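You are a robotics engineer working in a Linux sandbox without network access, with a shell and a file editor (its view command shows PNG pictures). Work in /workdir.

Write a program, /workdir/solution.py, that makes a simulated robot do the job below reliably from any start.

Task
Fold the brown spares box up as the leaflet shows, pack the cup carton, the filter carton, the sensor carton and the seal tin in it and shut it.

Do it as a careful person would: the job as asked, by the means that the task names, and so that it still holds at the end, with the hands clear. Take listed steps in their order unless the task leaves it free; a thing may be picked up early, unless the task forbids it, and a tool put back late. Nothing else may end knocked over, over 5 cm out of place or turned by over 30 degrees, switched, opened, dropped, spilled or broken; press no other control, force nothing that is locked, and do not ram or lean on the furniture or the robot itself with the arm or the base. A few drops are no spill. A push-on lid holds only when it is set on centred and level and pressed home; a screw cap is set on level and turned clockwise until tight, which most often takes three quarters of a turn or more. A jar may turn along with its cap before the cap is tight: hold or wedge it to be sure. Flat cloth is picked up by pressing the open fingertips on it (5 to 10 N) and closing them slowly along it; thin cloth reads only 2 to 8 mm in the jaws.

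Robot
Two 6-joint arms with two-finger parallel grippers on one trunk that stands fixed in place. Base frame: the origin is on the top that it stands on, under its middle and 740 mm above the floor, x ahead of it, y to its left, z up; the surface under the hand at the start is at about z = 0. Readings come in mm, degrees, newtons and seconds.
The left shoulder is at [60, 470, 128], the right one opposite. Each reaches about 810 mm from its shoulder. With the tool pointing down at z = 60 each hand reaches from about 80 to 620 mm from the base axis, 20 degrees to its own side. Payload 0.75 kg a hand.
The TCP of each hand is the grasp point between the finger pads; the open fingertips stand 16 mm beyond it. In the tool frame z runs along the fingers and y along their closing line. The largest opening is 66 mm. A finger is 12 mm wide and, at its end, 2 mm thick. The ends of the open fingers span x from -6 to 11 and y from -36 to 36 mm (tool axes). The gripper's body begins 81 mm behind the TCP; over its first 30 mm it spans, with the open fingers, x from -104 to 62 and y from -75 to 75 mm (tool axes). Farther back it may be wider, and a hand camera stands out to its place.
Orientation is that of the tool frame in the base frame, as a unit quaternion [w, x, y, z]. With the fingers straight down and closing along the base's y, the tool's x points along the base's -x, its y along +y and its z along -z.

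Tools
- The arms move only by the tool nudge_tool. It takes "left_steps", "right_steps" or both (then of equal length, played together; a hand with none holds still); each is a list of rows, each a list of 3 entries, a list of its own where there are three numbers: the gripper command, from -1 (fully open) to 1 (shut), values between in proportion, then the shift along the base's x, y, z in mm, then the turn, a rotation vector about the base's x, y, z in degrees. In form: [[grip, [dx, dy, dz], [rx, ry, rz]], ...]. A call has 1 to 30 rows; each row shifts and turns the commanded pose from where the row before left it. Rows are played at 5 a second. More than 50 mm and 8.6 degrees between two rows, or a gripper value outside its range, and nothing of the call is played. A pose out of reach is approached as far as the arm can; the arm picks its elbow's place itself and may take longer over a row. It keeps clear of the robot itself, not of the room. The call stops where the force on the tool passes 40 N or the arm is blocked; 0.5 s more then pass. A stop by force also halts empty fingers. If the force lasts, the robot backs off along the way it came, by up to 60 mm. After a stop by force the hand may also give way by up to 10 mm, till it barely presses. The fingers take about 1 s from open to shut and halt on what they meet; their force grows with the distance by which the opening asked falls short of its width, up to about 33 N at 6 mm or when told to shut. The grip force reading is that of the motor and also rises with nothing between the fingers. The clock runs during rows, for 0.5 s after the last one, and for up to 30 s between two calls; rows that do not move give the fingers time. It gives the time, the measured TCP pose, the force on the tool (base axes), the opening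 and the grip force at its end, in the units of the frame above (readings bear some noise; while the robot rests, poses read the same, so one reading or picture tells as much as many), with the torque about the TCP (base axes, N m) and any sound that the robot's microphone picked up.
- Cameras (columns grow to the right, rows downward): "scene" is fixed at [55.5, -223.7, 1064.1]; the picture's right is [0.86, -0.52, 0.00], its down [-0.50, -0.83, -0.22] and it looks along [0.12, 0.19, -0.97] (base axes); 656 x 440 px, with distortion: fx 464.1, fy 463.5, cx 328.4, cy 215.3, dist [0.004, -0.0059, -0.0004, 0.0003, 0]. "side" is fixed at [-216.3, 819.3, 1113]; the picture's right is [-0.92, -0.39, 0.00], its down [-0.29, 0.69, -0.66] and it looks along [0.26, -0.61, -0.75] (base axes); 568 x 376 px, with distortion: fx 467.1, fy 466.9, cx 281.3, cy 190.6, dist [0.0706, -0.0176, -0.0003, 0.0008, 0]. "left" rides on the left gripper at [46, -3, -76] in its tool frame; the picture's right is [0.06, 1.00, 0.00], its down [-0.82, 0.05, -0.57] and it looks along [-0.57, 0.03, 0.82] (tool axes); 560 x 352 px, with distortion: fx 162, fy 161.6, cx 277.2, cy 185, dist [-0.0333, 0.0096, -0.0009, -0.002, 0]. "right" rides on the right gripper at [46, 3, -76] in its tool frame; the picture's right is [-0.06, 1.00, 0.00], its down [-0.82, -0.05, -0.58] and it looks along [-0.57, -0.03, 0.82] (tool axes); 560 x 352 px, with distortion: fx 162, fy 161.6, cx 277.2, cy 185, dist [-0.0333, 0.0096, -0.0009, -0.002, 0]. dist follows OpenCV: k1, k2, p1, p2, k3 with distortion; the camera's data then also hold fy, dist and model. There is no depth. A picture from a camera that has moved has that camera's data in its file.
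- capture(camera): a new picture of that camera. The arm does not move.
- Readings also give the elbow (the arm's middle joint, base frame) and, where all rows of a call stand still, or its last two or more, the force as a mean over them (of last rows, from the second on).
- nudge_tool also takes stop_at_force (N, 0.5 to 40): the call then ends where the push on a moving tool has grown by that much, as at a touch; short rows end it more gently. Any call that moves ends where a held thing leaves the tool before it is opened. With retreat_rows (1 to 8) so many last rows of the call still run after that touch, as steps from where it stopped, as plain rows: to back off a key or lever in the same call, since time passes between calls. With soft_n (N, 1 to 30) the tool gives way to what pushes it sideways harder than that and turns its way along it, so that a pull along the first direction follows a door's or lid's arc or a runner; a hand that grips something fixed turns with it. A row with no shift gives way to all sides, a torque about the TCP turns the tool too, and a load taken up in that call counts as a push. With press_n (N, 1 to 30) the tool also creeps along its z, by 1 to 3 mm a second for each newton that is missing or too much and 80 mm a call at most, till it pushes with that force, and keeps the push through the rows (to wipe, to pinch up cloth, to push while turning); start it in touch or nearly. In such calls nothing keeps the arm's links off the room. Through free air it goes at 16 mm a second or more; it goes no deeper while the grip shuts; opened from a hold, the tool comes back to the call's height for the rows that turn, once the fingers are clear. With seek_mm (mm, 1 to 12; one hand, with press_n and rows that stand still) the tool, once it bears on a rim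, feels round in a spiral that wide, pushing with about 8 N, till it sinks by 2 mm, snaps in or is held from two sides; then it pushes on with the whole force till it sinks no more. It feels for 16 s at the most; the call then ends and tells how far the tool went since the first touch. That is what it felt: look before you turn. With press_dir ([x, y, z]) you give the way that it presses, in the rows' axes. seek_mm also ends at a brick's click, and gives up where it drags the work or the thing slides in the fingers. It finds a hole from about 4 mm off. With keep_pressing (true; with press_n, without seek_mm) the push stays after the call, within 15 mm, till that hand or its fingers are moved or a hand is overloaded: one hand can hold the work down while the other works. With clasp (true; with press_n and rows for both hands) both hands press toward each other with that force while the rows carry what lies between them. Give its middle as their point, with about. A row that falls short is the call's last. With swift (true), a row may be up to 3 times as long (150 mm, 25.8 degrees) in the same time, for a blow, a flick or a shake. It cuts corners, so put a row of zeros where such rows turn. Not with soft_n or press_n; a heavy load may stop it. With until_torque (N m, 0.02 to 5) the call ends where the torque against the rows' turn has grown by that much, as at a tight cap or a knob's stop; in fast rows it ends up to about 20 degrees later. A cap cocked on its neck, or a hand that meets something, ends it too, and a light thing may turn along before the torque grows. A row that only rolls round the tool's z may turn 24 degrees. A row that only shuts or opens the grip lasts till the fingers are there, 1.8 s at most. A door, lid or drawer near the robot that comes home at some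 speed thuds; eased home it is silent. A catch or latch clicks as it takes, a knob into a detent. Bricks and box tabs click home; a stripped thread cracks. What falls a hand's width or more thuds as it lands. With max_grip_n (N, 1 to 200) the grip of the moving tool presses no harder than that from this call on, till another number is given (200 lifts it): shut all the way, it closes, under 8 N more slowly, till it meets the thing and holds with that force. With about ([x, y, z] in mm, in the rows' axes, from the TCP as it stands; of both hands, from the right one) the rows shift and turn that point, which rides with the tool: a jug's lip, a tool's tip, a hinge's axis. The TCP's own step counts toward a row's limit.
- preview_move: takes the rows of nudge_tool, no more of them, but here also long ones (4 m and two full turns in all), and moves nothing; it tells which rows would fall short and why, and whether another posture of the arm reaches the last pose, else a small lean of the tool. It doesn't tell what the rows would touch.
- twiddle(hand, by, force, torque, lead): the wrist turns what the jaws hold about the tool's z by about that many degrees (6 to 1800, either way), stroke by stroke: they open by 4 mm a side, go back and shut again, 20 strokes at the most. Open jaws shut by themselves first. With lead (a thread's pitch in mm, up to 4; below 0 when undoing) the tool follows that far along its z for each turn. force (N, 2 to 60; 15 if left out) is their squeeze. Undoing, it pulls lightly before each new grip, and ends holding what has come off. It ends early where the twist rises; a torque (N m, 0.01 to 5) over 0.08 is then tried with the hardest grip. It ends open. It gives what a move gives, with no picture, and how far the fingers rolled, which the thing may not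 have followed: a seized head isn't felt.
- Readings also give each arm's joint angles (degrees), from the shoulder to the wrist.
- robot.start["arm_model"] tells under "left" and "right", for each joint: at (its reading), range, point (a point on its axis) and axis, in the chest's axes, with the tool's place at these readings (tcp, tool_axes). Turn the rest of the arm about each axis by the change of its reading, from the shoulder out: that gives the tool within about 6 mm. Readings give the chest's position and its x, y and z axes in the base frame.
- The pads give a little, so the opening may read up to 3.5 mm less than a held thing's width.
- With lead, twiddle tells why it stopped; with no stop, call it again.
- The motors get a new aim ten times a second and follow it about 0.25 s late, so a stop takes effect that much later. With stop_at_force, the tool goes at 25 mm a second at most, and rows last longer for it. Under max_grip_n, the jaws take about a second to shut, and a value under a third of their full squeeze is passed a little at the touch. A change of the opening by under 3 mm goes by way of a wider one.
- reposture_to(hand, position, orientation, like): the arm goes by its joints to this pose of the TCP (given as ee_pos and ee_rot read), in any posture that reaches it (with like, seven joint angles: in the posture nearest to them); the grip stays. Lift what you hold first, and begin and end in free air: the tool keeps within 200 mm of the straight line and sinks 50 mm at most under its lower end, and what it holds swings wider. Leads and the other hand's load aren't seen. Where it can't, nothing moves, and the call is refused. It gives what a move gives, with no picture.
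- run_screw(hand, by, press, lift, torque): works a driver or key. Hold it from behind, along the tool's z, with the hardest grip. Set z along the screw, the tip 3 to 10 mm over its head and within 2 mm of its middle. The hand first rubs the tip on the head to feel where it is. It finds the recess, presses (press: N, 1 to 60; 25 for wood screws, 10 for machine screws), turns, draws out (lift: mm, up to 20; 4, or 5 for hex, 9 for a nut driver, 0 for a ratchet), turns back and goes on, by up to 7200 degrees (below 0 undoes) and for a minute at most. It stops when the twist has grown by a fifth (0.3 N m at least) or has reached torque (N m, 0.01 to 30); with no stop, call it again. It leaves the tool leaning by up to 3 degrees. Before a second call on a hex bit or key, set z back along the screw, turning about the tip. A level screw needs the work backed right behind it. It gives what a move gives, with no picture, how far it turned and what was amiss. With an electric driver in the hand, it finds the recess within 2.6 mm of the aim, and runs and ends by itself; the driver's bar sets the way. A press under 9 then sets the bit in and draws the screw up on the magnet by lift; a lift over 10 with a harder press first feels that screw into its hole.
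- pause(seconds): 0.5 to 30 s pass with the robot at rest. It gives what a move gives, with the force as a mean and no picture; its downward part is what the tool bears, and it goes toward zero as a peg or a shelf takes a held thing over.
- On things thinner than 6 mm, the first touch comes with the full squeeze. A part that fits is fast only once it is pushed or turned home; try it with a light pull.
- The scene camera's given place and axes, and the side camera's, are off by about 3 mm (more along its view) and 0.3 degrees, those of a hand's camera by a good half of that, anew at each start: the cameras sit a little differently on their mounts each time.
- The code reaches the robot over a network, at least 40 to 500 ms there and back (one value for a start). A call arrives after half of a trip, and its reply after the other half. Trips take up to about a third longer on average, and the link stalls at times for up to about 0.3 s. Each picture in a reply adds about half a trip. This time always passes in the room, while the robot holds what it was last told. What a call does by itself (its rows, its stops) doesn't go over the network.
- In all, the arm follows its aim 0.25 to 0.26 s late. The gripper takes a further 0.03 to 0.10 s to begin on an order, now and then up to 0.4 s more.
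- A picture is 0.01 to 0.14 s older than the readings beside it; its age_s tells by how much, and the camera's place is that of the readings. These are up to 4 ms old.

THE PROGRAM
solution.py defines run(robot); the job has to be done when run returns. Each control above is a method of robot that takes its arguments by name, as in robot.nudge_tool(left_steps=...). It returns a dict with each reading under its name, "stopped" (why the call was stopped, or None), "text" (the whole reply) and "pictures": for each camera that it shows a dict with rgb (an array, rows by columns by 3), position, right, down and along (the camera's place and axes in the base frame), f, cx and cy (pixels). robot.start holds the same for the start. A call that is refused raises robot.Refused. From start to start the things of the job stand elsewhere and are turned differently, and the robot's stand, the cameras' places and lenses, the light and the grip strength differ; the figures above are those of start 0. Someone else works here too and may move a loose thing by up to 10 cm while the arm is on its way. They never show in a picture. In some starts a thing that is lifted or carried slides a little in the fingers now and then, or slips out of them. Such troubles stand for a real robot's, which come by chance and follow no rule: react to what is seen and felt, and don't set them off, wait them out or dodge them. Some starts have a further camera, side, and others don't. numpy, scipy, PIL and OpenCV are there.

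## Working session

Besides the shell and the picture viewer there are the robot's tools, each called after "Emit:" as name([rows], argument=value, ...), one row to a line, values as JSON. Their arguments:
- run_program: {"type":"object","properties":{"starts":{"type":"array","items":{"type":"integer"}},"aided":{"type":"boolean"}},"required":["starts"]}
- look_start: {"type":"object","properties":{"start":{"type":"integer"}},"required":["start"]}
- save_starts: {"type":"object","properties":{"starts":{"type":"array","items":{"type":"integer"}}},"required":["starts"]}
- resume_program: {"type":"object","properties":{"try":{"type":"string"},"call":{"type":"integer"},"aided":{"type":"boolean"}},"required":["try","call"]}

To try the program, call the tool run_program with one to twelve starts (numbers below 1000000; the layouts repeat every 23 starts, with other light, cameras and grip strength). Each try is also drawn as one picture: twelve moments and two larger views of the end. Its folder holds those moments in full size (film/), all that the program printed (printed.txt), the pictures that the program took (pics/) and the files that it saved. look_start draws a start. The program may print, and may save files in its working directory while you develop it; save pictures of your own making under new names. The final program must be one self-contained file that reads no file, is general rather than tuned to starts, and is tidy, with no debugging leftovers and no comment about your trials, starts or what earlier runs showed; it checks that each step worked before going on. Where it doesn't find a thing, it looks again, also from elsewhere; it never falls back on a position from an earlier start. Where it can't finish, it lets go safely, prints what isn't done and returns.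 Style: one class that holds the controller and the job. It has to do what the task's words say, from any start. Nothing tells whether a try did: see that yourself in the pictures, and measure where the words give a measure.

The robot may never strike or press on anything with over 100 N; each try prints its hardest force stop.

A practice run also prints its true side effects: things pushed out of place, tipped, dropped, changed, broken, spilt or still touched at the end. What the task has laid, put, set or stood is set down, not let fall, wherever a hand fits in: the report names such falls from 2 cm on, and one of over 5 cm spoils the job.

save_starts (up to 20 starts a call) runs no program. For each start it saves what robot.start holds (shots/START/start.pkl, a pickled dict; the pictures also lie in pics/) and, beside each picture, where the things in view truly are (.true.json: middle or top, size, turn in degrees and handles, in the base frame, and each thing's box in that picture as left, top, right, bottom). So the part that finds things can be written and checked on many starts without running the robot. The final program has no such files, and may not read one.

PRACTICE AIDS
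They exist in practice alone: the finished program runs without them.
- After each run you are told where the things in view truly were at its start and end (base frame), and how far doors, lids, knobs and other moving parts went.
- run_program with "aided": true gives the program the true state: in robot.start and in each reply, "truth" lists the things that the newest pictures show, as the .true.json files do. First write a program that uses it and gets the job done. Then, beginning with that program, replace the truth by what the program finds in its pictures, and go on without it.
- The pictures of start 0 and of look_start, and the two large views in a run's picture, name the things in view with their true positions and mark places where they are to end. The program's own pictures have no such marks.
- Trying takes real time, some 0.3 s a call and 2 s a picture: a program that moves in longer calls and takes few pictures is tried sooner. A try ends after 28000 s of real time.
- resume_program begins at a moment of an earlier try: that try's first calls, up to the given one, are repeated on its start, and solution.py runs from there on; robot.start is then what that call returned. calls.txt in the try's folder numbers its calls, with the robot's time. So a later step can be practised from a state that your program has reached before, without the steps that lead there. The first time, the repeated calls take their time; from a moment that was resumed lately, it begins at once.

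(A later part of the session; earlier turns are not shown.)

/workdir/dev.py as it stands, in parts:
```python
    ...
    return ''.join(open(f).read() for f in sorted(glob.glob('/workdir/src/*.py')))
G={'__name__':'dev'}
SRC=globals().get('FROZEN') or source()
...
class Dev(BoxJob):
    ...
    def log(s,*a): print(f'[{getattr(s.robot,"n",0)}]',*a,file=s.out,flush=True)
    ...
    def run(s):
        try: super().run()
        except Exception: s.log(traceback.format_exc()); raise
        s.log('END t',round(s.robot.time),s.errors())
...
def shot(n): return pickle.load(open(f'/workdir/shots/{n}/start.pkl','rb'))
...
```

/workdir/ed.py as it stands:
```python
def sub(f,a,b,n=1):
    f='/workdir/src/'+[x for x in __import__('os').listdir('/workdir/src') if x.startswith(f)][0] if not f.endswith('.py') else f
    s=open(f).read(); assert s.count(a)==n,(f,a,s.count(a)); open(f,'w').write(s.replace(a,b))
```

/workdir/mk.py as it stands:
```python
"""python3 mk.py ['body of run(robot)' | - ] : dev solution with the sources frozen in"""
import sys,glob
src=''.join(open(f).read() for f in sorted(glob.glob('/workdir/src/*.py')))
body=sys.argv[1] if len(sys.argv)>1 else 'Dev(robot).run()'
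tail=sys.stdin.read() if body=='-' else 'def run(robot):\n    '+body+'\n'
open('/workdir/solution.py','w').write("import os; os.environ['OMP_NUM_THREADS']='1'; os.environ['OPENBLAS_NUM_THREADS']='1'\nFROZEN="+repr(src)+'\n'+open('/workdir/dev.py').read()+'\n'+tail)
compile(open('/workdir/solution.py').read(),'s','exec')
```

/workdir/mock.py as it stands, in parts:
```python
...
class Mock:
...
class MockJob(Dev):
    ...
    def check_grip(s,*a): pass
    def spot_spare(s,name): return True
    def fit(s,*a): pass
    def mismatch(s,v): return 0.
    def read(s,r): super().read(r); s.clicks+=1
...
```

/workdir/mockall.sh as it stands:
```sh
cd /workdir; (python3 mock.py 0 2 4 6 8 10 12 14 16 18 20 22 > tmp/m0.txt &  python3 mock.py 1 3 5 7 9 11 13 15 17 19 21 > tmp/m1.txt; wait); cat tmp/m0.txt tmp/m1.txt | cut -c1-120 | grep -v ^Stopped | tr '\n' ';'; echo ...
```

Emit:
run_program(starts=[10,0,2,20], aided=true)

```text
start 10: the program crashed; ended at 59 s after 29 calls; force stops 0; side effects: sb box is still touched; picture: runs/033_start10/film.png
truly, at the start (base frame, mm): brown spares box middle [216.0, 93.0, 2.0], turned 1.0 degrees; cup carton middle [227.0, -287.0, 15.0], turned 140.0 degrees; brown spares box inside top [215.0, 95.0, 3.0], turned 1.0 degrees; filter carton middle [164.0, -227.0, 14.0], turned 131.0 degrees; sensor carton middle [286.0, -226.0, 14.0], turned 133.0 degrees; seal tin middle [224.0, -164.0, 14.0], turned 136.0 degrees; leaflet middle [492.0, 107.0, 133.0], turned -85.0 degrees; brown spares box right front ear middle [338.0, -2.0, 2.0], turned to -0.0 degrees (shut 90.0, open 0.0); brown spares box right side middle [336.0, 96.0, 2.0], turned to 0.0 degrees (shut 90.0, open 0.0); brown spares box front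 wall middle [218.0, -3.0, 2.0], turned to -0.0 degrees (shut 90.0, open 0.0); brown spares box wall top middle [218.0, -30.0, 2.0], turned to -0.0 degrees (shut 90.0, open 0.0); brown spares box inner wall middle [219.0, -57.0, 2.0], turned to 0.0 degrees (shut 90.0, open 0.0); brown spares box right back ear middle [334.0, 191.0, 2.0], turned to 0.0 degrees (shut 90.0, open 0.0); brown spares box back wall middle [213.0, 189.0, 2.0], turned to -0.0 degrees (shut 90.0, open 0.0); brown spares box left front ear middle [97.0, -7.0, 2.0], turned to -0.0 degrees (shut 90.0, open 0.0); brown spares box right lid wing middle [322.0, 285.0, 2.0], turned to 0.0 degrees (shut 90.0, open 0.0)
truly, at the end (base frame, mm): brown spares box middle [215.0, 93.0, 2.0], turned 1.0 degrees; cup carton middle [227.0, -287.0, 15.0], turned 140.0 degrees; brown spares box inside top [215.0, 94.0, 3.0], turned 1.0 degrees; filter carton middle [164.0, -227.0, 14.0], turned 131.0 degrees; sensor carton middle [286.0, -226.0, 14.0], turned 133.0 degrees; seal tin middle [224.0, -164.0, 14.0], turned 136.0 degrees; brown spares box front wall middle [217.0, -3.0, 2.0], turned to 0.0 degrees (shut 90.0, open 0.0); brown spares box right back ear middle [334.0, 190.0, 2.0], turned to 0.0 degrees (shut 90.0, open 0.0); brown spares box wall top middle [218.0, -31.0, 2.0], turned to -0.0 degrees (shut 90.0, open 0.0); brown spares box inner wall middle [218.0, -57.0, 2.0], turned to -0.0 degrees (shut 90.0, open 0.0); brown spares box right side middle [336.0, 95.0, 2.0], turned to 0.0 degrees (shut 90.0, open 0.0); brown spares box right lid wing middle [321.0, 284.0, 2.0], turned to 0.0 degrees (shut 90.0, open 0.0); brown spares box right front ear middle [338.0, -2.0, 2.0], turned to 0.0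 degrees (shut 90.0, open 0.0); brown spares box left front ear middle [97.0, -7.0, 2.0], turned to 0.0 degrees (shut 90.0, open 0.0); brown spares box left side middle [95.0, 90.0, 2.0], turned to 0.0 degrees (shut 90.0, open 0.0); brown spares box back wall middle [213.0, 188.0, 2.0], turned to 0.0 degrees (shut 90.0, open 0.0)
truly, parts that move: brown spares box right front ear turns from 90 (shut) to 0 (open) degrees: -0 at the start, -0 to -0 on the way, 0 at the end; brown spares box right side turns from 90 (shut) to 0 (open) degrees: 0 at the start, 0 to 0 on the way, 0 at the end; brown spares box front wall turns from 90 (shut) to 0 (open) degrees: -0 at the start, -0 to -0 on the way, 0 at the end; brown spares box wall top turns from 90 (shut) to 0 (open) degrees: -0 at the start, -0 to -0 on the way, -0 at the end; brown spares box inner wall turns from 90 (shut) to 0 (open) degrees: 0 at the start, 0 to 0 on the way, -0 at the end; brown spares box right back ear turns from 90 (shut) to 0 (open) degrees: 0 at the start, 0 to 0 on the way, 0 at the end; brown spares box back wall turns from 90 (shut) to 0 (open) degrees: -0 at the start, -0 to -0 on the way, 0 at the end; brown spares box left front ear turns from 90 (shut) to 0 (open) degrees: -0 at the start, -0 to -0 on the way, 0 at the end
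Traceback (most recent call last):
  File "solution.py", line 137, in run
    Dev(robot).run()
    ~~~~~~~~~~~~~~^^
  File "solution.py", line 85, in run
    try: super().run()
         ~~~~~~~~~~~^^
  File "solution.py", line 70, in attempt
    super().attempt(stage,step,arguments,creases)
    ~~~~~~~~~~~~~~~^^^^^^^^^^^^^^^^^^^^^^^^^^^^^^
  File "solution.py", line 34, in f
    if s.keep: pickle.dump((n,k,packed(r),s.job.snap() if s.job else None,where()),s.f); s.f.flush()
               ~~~~~~~~~~~^^^^^^^^^^^^^^^^^^^^^^^^^^^^^^^^^^^^^^^^^^^^^^^^^^^^^^^^^^^^^
_pickle.PicklingError: Can't pickle <class 'dev.Stop'>: import of module 'dev' failed

start 0: the program crashed; ended at 68 s after 28 calls; force stops 0; side effects: sb box lid is still touched; picture: runs/033_start0/film.png
truly, at the start (base frame, mm): brown spares box middle [159.0, 139.0, 2.0], turned 18.0 degrees; cup carton middle [87.0, -313.0, 15.0], turned 79.0 degrees; brown spares box inside top [158.0, 140.0, 3.0], turned 18.0 degrees; filter carton middle [108.0, -228.0, 14.0], turned 70.0 degrees; sensor carton middle [169.0, -335.0, 14.0], turned 72.0 degrees; seal tin middle [192.0, -251.0, 14.0], turned 75.0 degrees; brown spares box right front ear middle [303.0, 82.0, 2.0], turned to -0.0 degrees (shut 90.0, open 0.0); brown spares box inner wall middle [204.0, -4.0, 2.0], turned to 0.0 degrees (shut 90.0, open 0.0); brown spares box wall top middle [196.0, 21.0, 2.0], turned to -0.0 degrees (shut 90.0, open 0.0); brown spares box front wall middle [188.0, 47.0, 2.0], turned to -0.0 degrees (shut 90.0, open 0.0); leaflet middle [486.0, 77.0, 133.0], turned -90.0 degrees; brown spares box right side middle [274.0, 175.0, 2.0], turned to 0.0 degrees (shut 90.0, open 0.0); brown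 spares box left front ear middle [73.0, 10.0, 2.0], turned to -0.0 degrees (shut 90.0, open 0.0); brown spares box left side middle [44.0, 102.0, 2.0], turned to 0.0 degrees (shut 90.0, open 0.0); brown spares box right back ear middle [245.0, 266.0, 2.0], turned to 0.0 degrees (shut 90.0, open 0.0); brown spares box back wall middle [130.0, 230.0, 2.0], turned to -0.0 degrees (shut 90.0, open 0.0)
truly, at the end (base frame, mm): brown spares box middle [159.0, 139.0, 2.0], turned 18.0 degrees; cup carton middle [87.0, -313.0, 15.0], turned 79.0 degrees; brown spares box inside top [158.0, 141.0, 3.0], turned 18.0 degrees; filter carton middle [108.0, -228.0, 14.0], turned 70.0 degrees; sensor carton middle [169.0, -335.0, 14.0], turned 72.0 degrees; seal tin middle [192.0, -251.0, 14.0], turned 75.0 degrees; brown spares box back wall middle [130.0, 231.0, 2.0], turned to -0.1 degrees (shut 90.0, open 0.0); brown spares box lid middle [102.0, 317.0, 2.0], turned to 0.1 degrees (shut 90.0, open 0.0); brown spares box right lid wing middle [206.0, 353.0, 2.0], turned to 0.1 degrees (shut 90.0, open 0.0); brown spares box right back ear middle [245.0, 267.0, 2.0], turned to 0.0 degrees (shut 90.0, open 0.0); brown spares box front wall middle [188.0, 48.0, 2.0], turned to -0.0 degrees (shut 90.0, open 0.0); brown spares box wall top middle [196.0, 22.0, 2.0], turned to -0.0 degrees (shut 90.0, open 0.0); brown spares box inner wall middle [204.0, -4.0, 2.0], turned to -0.0 degrees (shut 90.0, open 0.0); brown spares box right front ear middle [303.0, 83.0, 2.0], turned to 0.0 degrees (shut 90.0, open 0.0); brown spares box right side middle [274.0, 176.0, 2.0], turned to 0.0 degrees (shut 90.0, open 0.0); brown spares box lid flap middle [76.0, 399.0, 2.0], turned to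 0.0 degrees (shut 90.0, open 0.0)
truly, parts that move: brown spares box right front ear turns from 90 (shut) to 0 (open) degrees: -0 at the start, -0 to -0 on the way, 0 at the end; brown spares box inner wall turns from 90 (shut) to 0 (open) degrees: 0 at the start, 0 to 0 on the way, -0 at the end; brown spares box wall top turns from 90 (shut) to 0 (open) degrees: -0 at the start, -0 to -0 on the way, -0 at the end; brown spares box front wall turns from 90 (shut) to 0 (open) degrees: -0 at the start, -0 to -0 on the way, -0 at the end; brown spares box right side turns from 90 (shut) to 0 (open) degrees: 0 at the start, 0 to 0 on the way, 0 at the end; brown spares box left front ear turns from 90 (shut) to 0 (open) degrees: -0 at the start, -0 to -0 on the way, -0 at the end; brown spares box left side turns from 90 (shut) to 0 (open) degrees: 0 at the start, 0 to 0 on the way, -0 at the end; brown spares box right back ear turns from 90 (shut) to 0 (open) degrees: 0 at the start, 0 to 0 on the way, 0 at the end
Traceback (most recent call last):
  File "solution.py", line 137, in run
    Dev(robot).run()
    ~~~~~~~~~~~~~~^^
  File "solution.py", line 85, in run
    try: super().run()
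         ~~~~~~~~~~~^^
  File "solution.py", line 70, in attempt
    super().attempt(stage,step,arguments,creases)
    ~~~~~~~~~~~~~~~^^^^^^^^^^^^^^^^^^^^^^^^^^^^^^
  File "solution.py", line 34, in f
    if s.keep: pickle.dump((n,k,packed(r),s.job.snap() if s.job else None,where()),s.f); s.f.flush()
               ~~~~~~~~~~~^^^^^^^^^^^^^^^^^^^^^^^^^^^^^^^^^^^^^^^^^^^^^^^^^^^^^^^^^^^^^
_pickle.PicklingError: Can't pickle <class 'dev.Stop'>: import of module 'dev' failed

start 2: the program crashed; ended at 61 s after 28 calls; force stops 0; side effects: sb box lid is still touched; picture: runs/033_start2/film.png
truly, at the start (base frame, mm): brown spares box middle [179.0, -135.0, 2.0], turned -145.0 degrees; cup carton middle [260.0, 365.0, 15.0], turned -74.0 degrees; brown spares box inside top [180.0, -136.0, 3.0], turned -145.0 degrees; filter carton middle [280.0, 280.0, 14.0], turned -83.0 degrees; sensor carton middle [177.0, 347.0, 14.0], turned -81.0 degrees; seal tin middle [194.0, 261.0, 14.0], turned -78.0 degrees; brown spares box lid flap middle [337.0, -357.0, 2.0], turned to 0.0 degrees (shut 90.0, open 0.0); brown spares box lid middle [287.0, -286.0, 2.0], turned to -0.0 degrees (shut 90.0, open 0.0); brown spares box right lid wing middle [199.0, -353.0, 2.0], turned to 0.0 degrees (shut 90.0, open 0.0); brown spares box left lid wing middle [379.0, -225.0, 2.0], turned to 0.0 degrees (shut 90.0, open 0.0); spares tray middle [227.0, 314.0, 6.0], turned -78.0 degrees; brown spares box back wall middle [235.0, -213.0, 2.0], turned to -0.0 degrees (shut 90.0, open 0.0); brown spares box right back ear middle [136.0, -282.0, 2.0], turned to 0.0 degrees (shut 90.0, open 0.0); brown spares box left back ear middle [333.0, -142.0, 2.0], turned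 to 0.0 degrees (shut 90.0, open 0.0)
truly, at the end (base frame, mm): brown spares box middle [180.0, -135.0, 2.0], turned -145.0 degrees; cup carton middle [260.0, 365.0, 15.0], turned -74.0 degrees; brown spares box inside top [180.0, -136.0, 3.0], turned -145.0 degrees; filter carton middle [280.0, 280.0, 14.0], turned -83.0 degrees; sensor carton middle [177.0, 347.0, 14.0], turned -81.0 degrees; seal tin middle [194.0, 261.0, 14.0], turned -78.0 degrees; brown spares box back wall middle [235.0, -213.0, 2.0], turned to -0.1 degrees (shut 90.0, open 0.0); brown spares box lid middle [287.0, -287.0, 2.0], turned to 0.1 degrees (shut 90.0, open 0.0); brown spares box left lid wing middle [379.0, -225.0, 2.0], turned to 0.1 degrees (shut 90.0, open 0.0); brown spares box left back ear middle [333.0, -143.0, 2.0], turned to 0.0 degrees (shut 90.0, open 0.0); brown spares box front wall middle [124.0, -57.0, 2.0], turned to -0.0 degrees (shut 90.0, open 0.0); brown spares box left front ear middle [221.0, 15.0, 2.0], turned to -0.0 degrees (shut 90.0, open 0.0); brown spares box left side middle [278.0, -65.0, 2.0], turned to 0.0 degrees (shut 90.0, open 0.0); brown spares box wall top middle [108.0, -34.0, 2.0], turned to -0.0 degrees (shut 90.0, open 0.0); brown spares box inner wall middle [93.0, -12.0, 2.0], turned to -0.0 degrees (shut 90.0, open 0.0); brown spares box lid flap middle [337.0, -357.0, 2.0], turned to 0.0 degrees (shut 90.0, open 0.0)
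truly, parts that move: brown spares box lid flap turns from 90 (shut) to 0 (open) degrees: 0 at the start, 0 to 0 on the way, 0 at the end; brown spares box lid turns from 90 (shut) to 0 (open) degrees: -0 at the start, -0 to 0.1 on the way, 0.1 at the end; brown spares box right lid wing turns from 90 (shut) to 0 (open) degrees: 0 at the start, 0 to 0 on the way, 0 at the end; brown spares box left lid wing turns from 90 (shut) to 0 (open) degrees: 0 at the start, 0 to 0.1 on the way, 0.1 at the end; brown spares box back wall turns from 90 (shut) to 0 (open) degrees: -0 at the start, -0.1 to -0 on the way, -0.1 at the end; brown spares box right back ear turns from 90 (shut) to 0 (open) degrees: 0 at the start, 0 to 0 on the way, 0 at the end; brown spares box left back ear turns from 90 (shut) to 0 (open) degrees: 0 at the start, 0 to 0 on the way, 0 at the end; brown spares box left side turns from 90 (shut) to 0 (open) degrees: 0 at the start, 0 to 0 on the way, 0 at the end
Traceback (most recent call last):
  File "solution.py", line 137, in run
    Dev(robot).run()
    ~~~~~~~~~~~~~~^^
  File "solution.py", line 85, in run
    try: super().run()
         ~~~~~~~~~~~^^
  File "solution.py", line 70, in attempt
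    super().attempt(stage,step,arguments,creases)
    ~~~~~~~~~~~~~~~^^^^^^^^^^^^^^^^^^^^^^^^^^^^^^
  File "solution.py", line 34, in f
    if s.keep: pickle.dump((n,k,packed(r),s.job.snap() if s.job else None,where()),s.f); s.f.flush()
               ~~~~~~~~~~~^^^^^^^^^^^^^^^^^^^^^^^^^^^^^^^^^^^^^^^^^^^^^^^^^^^^^^^^^^^^^
_pickle.PicklingError: Can't pickle <class 'dev.Stop'>: import of module 'dev' failed

start 20: the program crashed; ended at 59 s after 28 calls; force stops 0; side effects: sb box lid is still touched; picture: runs/033_start20/film.png
truly, at the start (base frame, mm): brown spares box middle [135.0, 146.0, 2.0], turned -3.0 degrees; cup carton middle [259.0, -284.0, 15.0], turned -176.0 degrees; brown spares box inside top [135.0, 148.0, 3.0], turned -3.0 degrees; filter carton middle [172.0, -286.0, 14.0], turned 175.0 degrees; sensor carton middle [258.0, -199.0, 14.0], turned 177.0 degrees; seal tin middle [171.0, -199.0, 14.0], turned -180.0 degrees; brown spares box right front ear middle [250.0, 43.0, 2.0], turned to -0.0 degrees (shut 90.0, open 0.0); brown spares box right side middle [255.0, 141.0, 2.0], turned to 0.0 degrees (shut 90.0, open 0.0); brown spares box inner wall middle [128.0, -3.0, 2.0], turned to 0.0 degrees (shut 90.0, open 0.0); brown spares box wall top middle [129.0, 23.0, 2.0], turned to -0.0 degrees (shut 90.0, open 0.0); brown spares box front wall middle [130.0, 51.0, 2.0], turned to -0.0 degrees (shut 90.0, open 0.0); leaflet middle [494.0, 149.0, 133.0], turned -99.0 degrees; spares tray middle [216.0, -241.0, 6.0], turned -180.0 degrees; brown spares box right back ear middle [260.0, 236.0, 2.0], turned to 0.0 degrees (shut 90.0, open 0.0); brown spares box left front ear middle [10.0, 55.0, 2.0], turned to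 -0.0 degrees (shut 90.0, open 0.0); brown spares box back wall middle [139.0, 242.0, 2.0], turned to -0.0 degrees (shut 90.0, open 0.0)
truly, at the end (base frame, mm): brown spares box middle [135.0, 147.0, 2.0], turned -3.0 degrees; cup carton middle [259.0, -284.0, 15.0], turned -176.0 degrees; brown spares box inside top [135.0, 149.0, 3.0], turned -3.0 degrees; filter carton middle [172.0, -286.0, 14.0], turned 175.0 degrees; sensor carton middle [258.0, -199.0, 14.0], turned 177.0 degrees; seal tin middle [171.0, -199.0, 14.0], turned -180.0 degrees; brown spares box back wall middle [140.0, 243.0, 2.0], turned to -0.1 degrees (shut 90.0, open 0.0); brown spares box lid middle [144.0, 333.0, 2.0], turned to 0.1 degrees (shut 90.0, open 0.0); brown spares box right lid wing middle [254.0, 331.0, 2.0], turned to 0.1 degrees (shut 90.0, open 0.0); brown spares box right back ear middle [260.0, 236.0, 2.0], turned to 0.0 degrees (shut 90.0, open 0.0); brown spares box front wall middle [130.0, 51.0, 2.0], turned to -0.0 degrees (shut 90.0, open 0.0); brown spares box wall top middle [129.0, 24.0, 2.0], turned to -0.0 degrees (shut 90.0, open 0.0); brown spares box inner wall middle [128.0, -3.0, 2.0], turned to -0.0 degrees (shut 90.0, open 0.0); brown spares box right front ear middle [251.0, 44.0, 2.0], turned to 0.0 degrees (shut 90.0, open 0.0); brown spares box right side middle [256.0, 141.0, 2.0], turned to 0.0 degrees (shut 90.0, open 0.0); brown spares box lid flap middle [148.0, 419.0, 2.0], turned to 0.0 degrees (shut 90.0, open 0.0)
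truly, parts that move: brown spares box right front ear turns from 90 (shut) to 0 (open) degrees: -0 at the start, -0 to -0 on the way, 0 at the end; brown spares box right side turns from 90 (shut) to 0 (open) degrees: 0 at the start, 0 to 0 on the way, 0 at the end; brown spares box inner wall turns from 90 (shut) to 0 (open) degrees: 0 at the start, 0 to 0 on the way, -0 at the end; brown spares box wall top turns from 90 (shut) to 0 (open) degrees: -0 at the start, -0 to -0 on the way, -0 at the end; brown spares box front wall turns from 90 (shut) to 0 (open) degrees: -0 at the start, -0 to -0 on the way, -0 at the end; brown spares box right back ear turns from 90 (shut) to 0 (open) degrees: 0 at the start, 0 to 0 on the way, 0 at the end; brown spares box left front ear turns from 90 (shut) to 0 (open) degrees: -0 at the start, -0 to -0 on the way, -0 at the end; brown spares box back wall turns from 90 (shut) to 0 (open) degrees: -0 at the start, -0.1 to -0 on the way, -0.1 at the end
Traceback (most recent call last):
  File "solution.py", line 137, in run
    Dev(robot).run()
    ~~~~~~~~~~~~~~^^
  File "solution.py", line 85, in run
    try: super().run()
         ~~~~~~~~~~~^^
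  File "solution.py", line 70, in attempt
    super().attempt(stage,step,arguments,creases)
    ~~~~~~~~~~~~~~~^^^^^^^^^^^^^^^^^^^^^^^^^^^^^^
  File "solution.py", line 34, in f
    if s.keep: pickle.dump((n,k,packed(r),s.job.snap() if s.job else None,where()),s.f); s.f.flush()
               ~~~~~~~~~~~^^^^^^^^^^^^^^^^^^^^^^^^^^^^^^^^^^^^^^^^^^^^^^^^^^^^^^^^^^^^^
_pickle.PicklingError: Can't pickle <class 'dev.Stop'>: import of module 'dev' failed
```

```bash
cd /workdir; python3 - <<'EOF'
from ed import sub
sub('/workdir/dev.py',"G={'__name__':'dev'}","import types; sys.modules['job']=types.ModuleType('job'); G=sys.modules['job'].__dict__")
sub('/workdir/dev.py',"except Exception: s.log(traceback.format_exc()); raise","except Exception: s.log('CRASH',traceback.format_exc()); print('crash')")
EOF
python3 mk.py; cat > chk.py <<'EOF'
"""runs solution.py on the mock robot for a few calls, with logging"""
import os,sys,runpy; sys.path.insert(0,'/workdir')
from mock import Mock,shot
os.makedirs('/workdir/tmp/chk',exist_ok=True); os.chdir('/workdir/tmp/chk'); open('out.txt','w')
g=runpy.run_path('/workdir/solution.py'); m=Mock(shot(10)); m.mock=False
D=g['Dev']; D.look=lambda s,*a,**k:0.; D.fit=lambda s,*a:0; D.mismatch=lambda s,*a:0.; D.check_grip=lambda s,*a:0
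o=m.nudge_tool
def n(**k):
    if m.n>40: raise SystemExit('ok')
    return o(**k)
m.nudge_tool=n; g['run'](m)
EOF
python3 chk.py; tail -5 tmp/chk/out.txt; sleep 200; cat tmp/mockall.txt
```

```text
[20] STEP 2 fold_side + t 41 box [215.  87.   1.]
[20] choose left 11.0 (1,) [  0. -40.]
[31] choose left 20.0 (1, 25.0) [-20. -20.]
[46] STEP 3 fold_side - t 113 box [215.  87.   1.]
[46] choose left 11.0 (1,) [  0. -40.]
Traceback (most recent call last):
  File "/workdir/mock.py", line 77, in <module>
    t0=time.time(); m=Mock(shot(int(n))); MockJob(m).run(); print(n,'calls',m.n,'time',round(m.t),'cpu',round(time.time()-t0),flush=True)
                                          ~~~~~~~~~~~~~~^^
  File "/workdir/dev.py", line 83, in run
    try: super().run()
         ~~~~~~~~~~~^^
  File "/workdir/mock.py", line 41, in attempt
    try: stage and s.seat_box(stage); step(*arguments)
                                      ~~~~^^^^^^^^^^^^
KeyError: 'seal tin'
ok
```

```bash
cd /workdir; python3 - <<'EOF'
from ed import sub
sub('/workdir/mock.py',"    def spot_spare(s,name): return True","    def spot_spare(s,name):\n        if name not in s.spares: a=[m for m,_ in s.spares.values()]; s.spares[name]=(np.mean(a,0),0.)\n        return True")
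EOF
pkill -f mock.py; sleep 1; (bash mockall.sh > tmp/mockall.txt 2>&1 &)
```

```text
(no output)
```

Emit:
run_program(starts=[10,0,2,20], aided=true)

```text
start 10: the program ran to its end; ended at 1192 s after 563 calls; force stops 4, the hardest at 43 N; side effects: none; picture: runs/034_start10/film.png
truly, at the start (base frame, mm): brown spares box middle [216.0, 93.0, 2.0], turned 1.0 degrees; cup carton middle [227.0, -287.0, 15.0], turned 140.0 degrees; brown spares box inside top [215.0, 95.0, 3.0], turned 1.0 degrees; filter carton middle [164.0, -227.0, 14.0], turned 131.0 degrees; sensor carton middle [286.0, -226.0, 14.0], turned 133.0 degrees; seal tin middle [224.0, -164.0, 14.0], turned 136.0 degrees; leaflet middle [492.0, 107.0, 133.0], turned -85.0 degrees; brown spares box right front ear middle [338.0, -2.0, 2.0], turned to -0.0 degrees (shut 90.0, open 0.0); brown spares box right side middle [336.0, 96.0, 2.0], turned to 0.0 degrees (shut 90.0, open 0.0); brown spares box front wall middle [218.0, -3.0, 2.0], turned to -0.0 degrees (shut 90.0, open 0.0); brown spares box wall top middle [218.0, -30.0, 2.0], turned to -0.0 degrees (shut 90.0, open 0.0); brown spares box inner wall middle [219.0, -57.0, 2.0], turned to 0.0 degrees (shut 90.0, open 0.0); brown spares box right back ear middle [334.0, 191.0, 2.0], turned to 0.0 degrees (shut 90.0, open 0.0); brown spares box back wall middle [213.0, 189.0, 2.0], turned to -0.0 degrees (shut 90.0, open 0.0); brown spares box left front ear middle [97.0, -7.0, 2.0], turned to -0.0 degrees (shut 90.0, open 0.0); brown spares box right lid wing middle [322.0, 285.0, 2.0], turned to 0.0 degrees (shut 90.0, open 0.0)
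truly, at the end (base frame, mm): brown spares box middle [181.0, 8.0, 2.0], turned -2.0 degrees; cup carton middle [231.0, 40.0, 14.0], turned 176.0 degrees; brown spares box inside top [181.0, 10.0, 3.0], turned -2.0 degrees; filter carton middle [132.0, 31.0, 13.0], turned 178.0 degrees; sensor carton middle [218.0, -14.0, 13.0], turned 179.0 degrees; seal tin middle [139.0, -16.0, 13.0], turned -133.0 degrees; brown spares box lid flap middle [186.0, 203.0, 143.0], turned to 61.4 degrees (shut 90.0, open 0.0); brown spares box right lid wing middle [275.0, 151.0, 89.0], turned to 96.9 degrees (shut 90.0, open 0.0); leaflet middle [492.0, 107.0, 133.0], turned -85.0 degrees; brown spares box lid middle [185.0, 166.0, 75.0], turned to 19.5 degrees (shut 90.0, open 0.0); spares tray middle [226.0, -226.0, 6.0], turned 136.0 degrees; brown spares box left lid wing middle [96.0, 157.0, 89.0], turned to 99.2 degrees (shut 90.0, open 0.0); brown spares box right back ear middle [252.0, 76.0, 25.0], turned to 86.1 degrees (shut 90.0, open 0.0); brown spares box back wall middle [183.0, 101.0, 13.0], turned to 29.2 degrees (shut 90.0, open 0.0); brown spares box wall top middle [179.0, -60.0, 50.0], turned to 80.2 degrees (shut 90.0, open 0.0); brown spares box front wall middle [178.0, -63.0, 26.0], turned to 89.5 degrees (shut 90.0, open 0.0)
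truly, parts that move: brown spares box right front ear turns from 90 (shut) to 0 (open) degrees: -0 at the start, -14.4 to 137.6 on the way, 89.6 at the end; brown spares box right side turns from 90 (shut) to 0 (open) degrees: 0 at the start, 0 to 141.4 on the way, 90.8 at the end; brown spares box front wall turns from 90 (shut) to 0 (open) degrees: -0 at the start, -0 to 90.7 on the way, 89.5 at the end; brown spares box wall top turns from 90 (shut) to 0 (open) degrees: -0 at the start, -0 to 98.4 on the way, 80.2 at the end; brown spares box inner wall turns from 90 (shut) to 0 (open) degrees: 0 at the start, 0 to 110 on the way, 98.9 at the end; brown spares box right back ear turns from 90 (shut) to 0 (open) degrees: 0 at the start, -14.4 to 137.2 on the way, 86.1 at the end; brown spares box back wall turns from 90 (shut) to 0 (open) degrees: -0 at the start, -2.2 to 77.8 on the way, 29.2 at the end; brown spares box left front ear turns from 90 (shut) to 0 (open) degrees: -0 at the start, -18.3 to 137.7 on the way, 89.9 at the end
Stopped, because stopped in row 3 (left hand): the force on the tool passed its limit at 40 N (the readings are from after the stop); the commanded pose is now the measured one. Not done: shut the lid.

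start 0: the program ran to its end; ended at 330 s after 157 calls; force stops 0; side effects: none; picture: runs/034_start0/film.png
truly, at the start (base frame, mm): brown spares box middle [159.0, 139.0, 2.0], turned 18.0 degrees; cup carton middle [87.0, -313.0, 15.0], turned 79.0 degrees; brown spares box inside top [158.0, 140.0, 3.0], turned 18.0 degrees; filter carton middle [108.0, -228.0, 14.0], turned 70.0 degrees; sensor carton middle [169.0, -335.0, 14.0], turned 72.0 degrees; seal tin middle [192.0, -251.0, 14.0], turned 75.0 degrees; brown spares box right front ear middle [303.0, 82.0, 2.0], turned to -0.0 degrees (shut 90.0, open 0.0); brown spares box inner wall middle [204.0, -4.0, 2.0], turned to 0.0 degrees (shut 90.0, open 0.0); brown spares box wall top middle [196.0, 21.0, 2.0], turned to -0.0 degrees (shut 90.0, open 0.0); brown spares box front wall middle [188.0, 47.0, 2.0], turned to -0.0 degrees (shut 90.0, open 0.0); leaflet middle [486.0, 77.0, 133.0], turned -90.0 degrees; brown spares box right side middle [274.0, 175.0, 2.0], turned to 0.0 degrees (shut 90.0, open 0.0); brown spares box left front ear middle [73.0, 10.0, 2.0], turned to -0.0 degrees (shut 90.0, open 0.0); brown spares box left side middle [44.0, 102.0, 2.0], turned to 0.0 degrees (shut 90.0, open 0.0); brown spares box right back ear middle [245.0, 266.0, 2.0], turned to 0.0 degrees (shut 90.0, open 0.0); brown spares box back wall middle [130.0, 230.0, 2.0], turned to -0.0 degrees (shut 90.0, open 0.0)
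truly, at the end (base frame, mm): brown spares box middle [203.0, 86.0, 2.0], turned 0.0 degrees; cup carton middle [87.0, -313.0, 15.0], turned 79.0 degrees; brown spares box inside top [203.0, 88.0, 3.0], turned 0.0 degrees; filter carton middle [108.0, -228.0, 14.0], turned 70.0 degrees; sensor carton middle [169.0, -335.0, 14.0], turned 72.0 degrees; seal tin middle [192.0, -251.0, 14.0], turned 75.0 degrees; brown spares box right lid wing middle [312.0, 276.0, 2.0], turned to 0.4 degrees (shut 90.0, open 0.0); brown spares box right back ear middle [323.0, 182.0, 2.0], turned to 1.0 degrees (shut 90.0, open 0.0); brown spares box lid flap middle [202.0, 358.0, 2.0], turned to 0.0 degrees (shut 90.0, open 0.0); brown spares box lid middle [202.0, 272.0, 2.0], turned to 0.0 degrees (shut 90.0, open 0.0); leaflet middle [486.0, 77.0, 133.0], turned -90.0 degrees; brown spares box back wall middle [203.0, 182.0, 2.0], turned to -0.0 degrees (shut 90.0, open 0.0); spares tray middle [139.0, -282.0, 6.0], turned 75.0 degrees; brown spares box right side middle [324.0, 86.0, 2.0], turned to 0.1 degrees (shut 90.0, open 0.0); brown spares box left lid wing middle [92.0, 275.0, 2.0], turned to 0.2 degrees (shut 90.0, open 0.0)
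truly, parts that move: brown spares box right front ear turns from 90 (shut) to 0 (open) degrees: -0 at the start, -0 to 0.1 on the way, 0.1 at the end; brown spares box inner wall turns from 90 (shut) to 0 (open) degrees: 0 at the start, 0 to 0 on the way, -0 at the end; brown spares box wall top turns from 90 (shut) to 0 (open) degrees: -0 at the start, -0 to -0 on the way, -0 at the end; brown spares box front wall turns from 90 (shut) to 0 (open) degrees: -0 at the start, -0 to 0.1 on the way, 0.1 at the end; brown spares box right side turns from 90 (shut) to 0 (open) degrees: 0 at the start, 0 to 0.1 on the way, 0.1 at the end; brown spares box left front ear turns from 90 (shut) to 0 (open) degrees: -0 at the start, -0 to -0 on the way, 0 at the end; brown spares box left side turns from 90 (shut) to 0 (open) degrees: 0 at the start, 0 to 0.1 on the way, 0.1 at the end; brown spares box right back ear turns from 90 (shut) to 0 (open) degrees: 0 at the start, 0 to 1 on the way, 1 at the end
Stopped, because the left hand does not hold the ear. Not done: fold a side up; fold a side up; fold a back ear in; fold a back ear in; fold a front ear in; fold a front ear in; fold and lock the front wall; raise the back wall; square the back wall; fold a wing in; fold a wing in; fold the flap; pack the cup carton; pack the sensor carton; pack the filter carton; pack the seal tin; shut the lid.

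start 2: the program ran to its end; ended at 736 s after 332 calls; force stops 0; side effects: sb box roll is still touched; picture: runs/034_start2/film.png
truly, at the start (base frame, mm): brown spares box middle [179.0, -135.0, 2.0], turned -145.0 degrees; cup carton middle [260.0, 365.0, 15.0], turned -74.0 degrees; brown spares box inside top [180.0, -136.0, 3.0], turned -145.0 degrees; filter carton middle [280.0, 280.0, 14.0], turned -83.0 degrees; sensor carton middle [177.0, 347.0, 14.0], turned -81.0 degrees; seal tin middle [194.0, 261.0, 14.0], turned -78.0 degrees; brown spares box lid flap middle [337.0, -357.0, 2.0], turned to 0.0 degrees (shut 90.0, open 0.0); brown spares box lid middle [287.0, -286.0, 2.0], turned to -0.0 degrees (shut 90.0, open 0.0); brown spares box right lid wing middle [199.0, -353.0, 2.0], turned to 0.0 degrees (shut 90.0, open 0.0); brown spares box left lid wing middle [379.0, -225.0, 2.0], turned to 0.0 degrees (shut 90.0, open 0.0); spares tray middle [227.0, 314.0, 6.0], turned -78.0 degrees; brown spares box back wall middle [235.0, -213.0, 2.0], turned to -0.0 degrees (shut 90.0, open 0.0); brown spares box right back ear middle [136.0, -282.0, 2.0], turned to 0.0 degrees (shut 90.0, open 0.0); brown spares box left back ear middle [333.0, -142.0, 2.0], turned to 0.0 degrees (shut 90.0, open 0.0)
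truly, at the end (base frame, mm): brown spares box middle [199.0, -35.0, 12.0], turned 179.0 degrees; cup carton middle [260.0, 365.0, 15.0], turned -74.0 degrees; brown spares box inside top [198.0, -37.0, 14.0], turned 179.0 degrees; filter carton middle [280.0, 280.0, 14.0], turned -83.0 degrees; sensor carton middle [177.0, 347.0, 14.0], turned -81.0 degrees; seal tin middle [194.0, 261.0, 14.0], turned -78.0 degrees; brown spares box inner wall middle [199.0, 32.0, 27.0], turned to 96.7 degrees (shut 90.0, open 0.0); brown spares box front wall middle [199.0, 39.0, 25.0], turned to 89.4 degrees (shut 90.0, open 0.0); brown spares box wall top middle [199.0, 40.0, 50.0], turned to 82.4 degrees (shut 90.0, open 0.0); brown spares box left side middle [294.0, -33.0, 36.0], turned to 91.6 degrees (shut 90.0, open 0.0); brown spares box left back ear middle [267.0, -101.0, 46.0], turned to 87.0 degrees (shut 90.0, open 0.0); brown spares box right front ear middle [132.0, 37.0, 26.0], turned to 89.6 degrees (shut 90.0, open 0.0); brown spares box back wall middle [197.0, -127.0, 36.0], turned to 23.2 degrees (shut 90.0, open 0.0); brown spares box right side middle [102.0, -31.0, 36.0], turned to 88.8 degrees (shut 90.0, open 0.0); brown spares box right back ear middle [127.0, -102.0, 48.0], turned to 81.1 degrees (shut 90.0, open 0.0); brown spares box lid flap middle [196.0, -218.0, 184.0], turned to 1.5 degrees (shut 90.0, open 0.0)
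truly, parts that move: brown spares box lid flap turns from 90 (shut) to 0 (open) degrees: 0 at the start, -11.4 to 19.3 on the way, 1.5 at the end; brown spares box lid turns from 90 (shut) to 0 (open) degrees: -0 at the start, -0.2 to 77.6 on the way, 30.1 at the end; brown spares box right lid wing turns from 90 (shut) to 0 (open) degrees: 0 at the start, 0 to 0.3 on the way, 0.3 at the end; brown spares box left lid wing turns from 90 (shut) to 0 (open) degrees: 0 at the start, 0 to 0.4 on the way, 0.4 at the end; brown spares box back wall turns from 90 (shut) to 0 (open) degrees: -0 at the start, -1.9 to 56.5 on the way, 23.2 at the end; brown spares box right back ear turns from 90 (shut) to 0 (open) degrees: 0 at the start, -17.7 to 138.4 on the way, 81.1 at the end; brown spares box left back ear turns from 90 (shut) to 0 (open) degrees: 0 at the start, -18.4 to 136.9 on the way, 87 at the end; brown spares box left side turns from 90 (shut) to 0 (open) degrees: 0 at the start, 0 to 142.5 on the way, 91.6 at the end
Stopped, because the left hand cannot reach [ 83.  27.  97. -47.  39. 175.]. Not done: square the back wall; fold a wing in; fold a wing in; fold the flap; pack the cup carton; pack the sensor carton; pack the filter carton; pack the seal tin; shut the lid.
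The hands could not be taken clear: the left hand cannot reach [ 83.  27.  97. -47.  39. 175.].

start 20: the program ran to its end; ended at 451 s after 197 calls; force stops 0; side effects: none; picture: runs/034_start20/film.png
truly, at the start (base frame, mm): brown spares box middle [135.0, 146.0, 2.0], turned -3.0 degrees; cup carton middle [259.0, -284.0, 15.0], turned -176.0 degrees; brown spares box inside top [135.0, 148.0, 3.0], turned -3.0 degrees; filter carton middle [172.0, -286.0, 14.0], turned 175.0 degrees; sensor carton middle [258.0, -199.0, 14.0], turned 177.0 degrees; seal tin middle [171.0, -199.0, 14.0], turned -180.0 degrees; brown spares box right front ear middle [250.0, 43.0, 2.0], turned to -0.0 degrees (shut 90.0, open 0.0); brown spares box right side middle [255.0, 141.0, 2.0], turned to 0.0 degrees (shut 90.0, open 0.0); brown spares box inner wall middle [128.0, -3.0, 2.0], turned to 0.0 degrees (shut 90.0, open 0.0); brown spares box wall top middle [129.0, 23.0, 2.0], turned to -0.0 degrees (shut 90.0, open 0.0); brown spares box front wall middle [130.0, 51.0, 2.0], turned to -0.0 degrees (shut 90.0, open 0.0); leaflet middle [494.0, 149.0, 133.0], turned -99.0 degrees; spares tray middle [216.0, -241.0, 6.0], turned -180.0 degrees; brown spares box right back ear middle [260.0, 236.0, 2.0], turned to 0.0 degrees (shut 90.0, open 0.0); brown spares box left front ear middle [10.0, 55.0, 2.0], turned to -0.0 degrees (shut 90.0, open 0.0); brown spares box back wall middle [139.0, 242.0, 2.0], turned to -0.0 degrees (shut 90.0, open 0.0)
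truly, at the end (base frame, mm): brown spares box middle [201.0, 113.0, 2.0], turned 1.0 degrees; cup carton middle [259.0, -284.0, 15.0], turned -176.0 degrees; brown spares box inside top [201.0, 114.0, 3.0], turned 1.0 degrees; filter carton middle [172.0, -286.0, 14.0], turned 175.0 degrees; sensor carton middle [258.0, -199.0, 14.0], turned 177.0 degrees; seal tin middle [171.0, -199.0, 14.0], turned -180.0 degrees; brown spares box right lid wing middle [309.0, 303.0, 2.0], turned to 0.2 degrees (shut 90.0, open 0.0); leaflet middle [494.0, 149.0, 133.0], turned -99.0 degrees; brown spares box right back ear middle [270.0, 186.0, 25.0], turned to 80.9 degrees (shut 90.0, open 0.0); brown spares box lid flap middle [197.0, 385.0, 2.0], turned to 0.0 degrees (shut 90.0, open 0.0); brown spares box lid middle [199.0, 299.0, 2.0], turned to 0.0 degrees (shut 90.0, open 0.0); spares tray middle [216.0, -241.0, 6.0], turned -180.0 degrees; brown spares box right side middle [298.0, 114.0, 26.0], turned to 90.7 degrees (shut 90.0, open 0.0); brown spares box back wall middle [200.0, 208.0, 2.0], turned to -0.0 degrees (shut 90.0, open 0.0); brown spares box left back ear middle [130.0, 184.0, 26.0], turned to 81.0 degrees (shut 90.0, open 0.0); brown spares box left lid wing middle [88.0, 300.0, 2.0], turned to 0.2 degrees (shut 90.0, open 0.0)
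truly, parts that move: brown spares box right front ear turns from 90 (shut) to 0 (open) degrees: -0 at the start, -16.1 to 137.2 on the way, 89.6 at the end; brown spares box right side turns from 90 (shut) to 0 (open) degrees: 0 at the start, 0 to 141.9 on the way, 90.7 at the end; brown spares box inner wall turns from 90 (shut) to 0 (open) degrees: 0 at the start, -0.2 to 121.7 on the way, 103 at the end; brown spares box wall top turns from 90 (shut) to 0 (open) degrees: -0 at the start, -0.3 to 97.4 on the way, 75.9 at the end; brown spares box front wall turns from 90 (shut) to 0 (open) degrees: -0 at the start, -0.9 to 90.7 on the way, 89.6 at the end; brown spares box right back ear turns from 90 (shut) to 0 (open) degrees: 0 at the start, -16.1 to 138.4 on the way, 80.9 at the end; brown spares box left front ear turns from 90 (shut) to 0 (open) degrees: -0 at the start, -16.4 to 138.1 on the way, 89.6 at the end; brown spares box back wall turns from 90 (shut) to 0 (open) degrees: -0 at the start, -0.1 to 2.2 on the way, -0 at the end
Stopped, because the right hand cannot reach [ 67.  63.  11.   1. 115.  70.]. Not done: fold and lock the front wall; raise the back wall; square the back wall; fold a wing in; fold a wing in; fold the flap; pack the cup carton; pack the sensor carton; pack the filter carton; pack the seal tin; shut the lid.
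```

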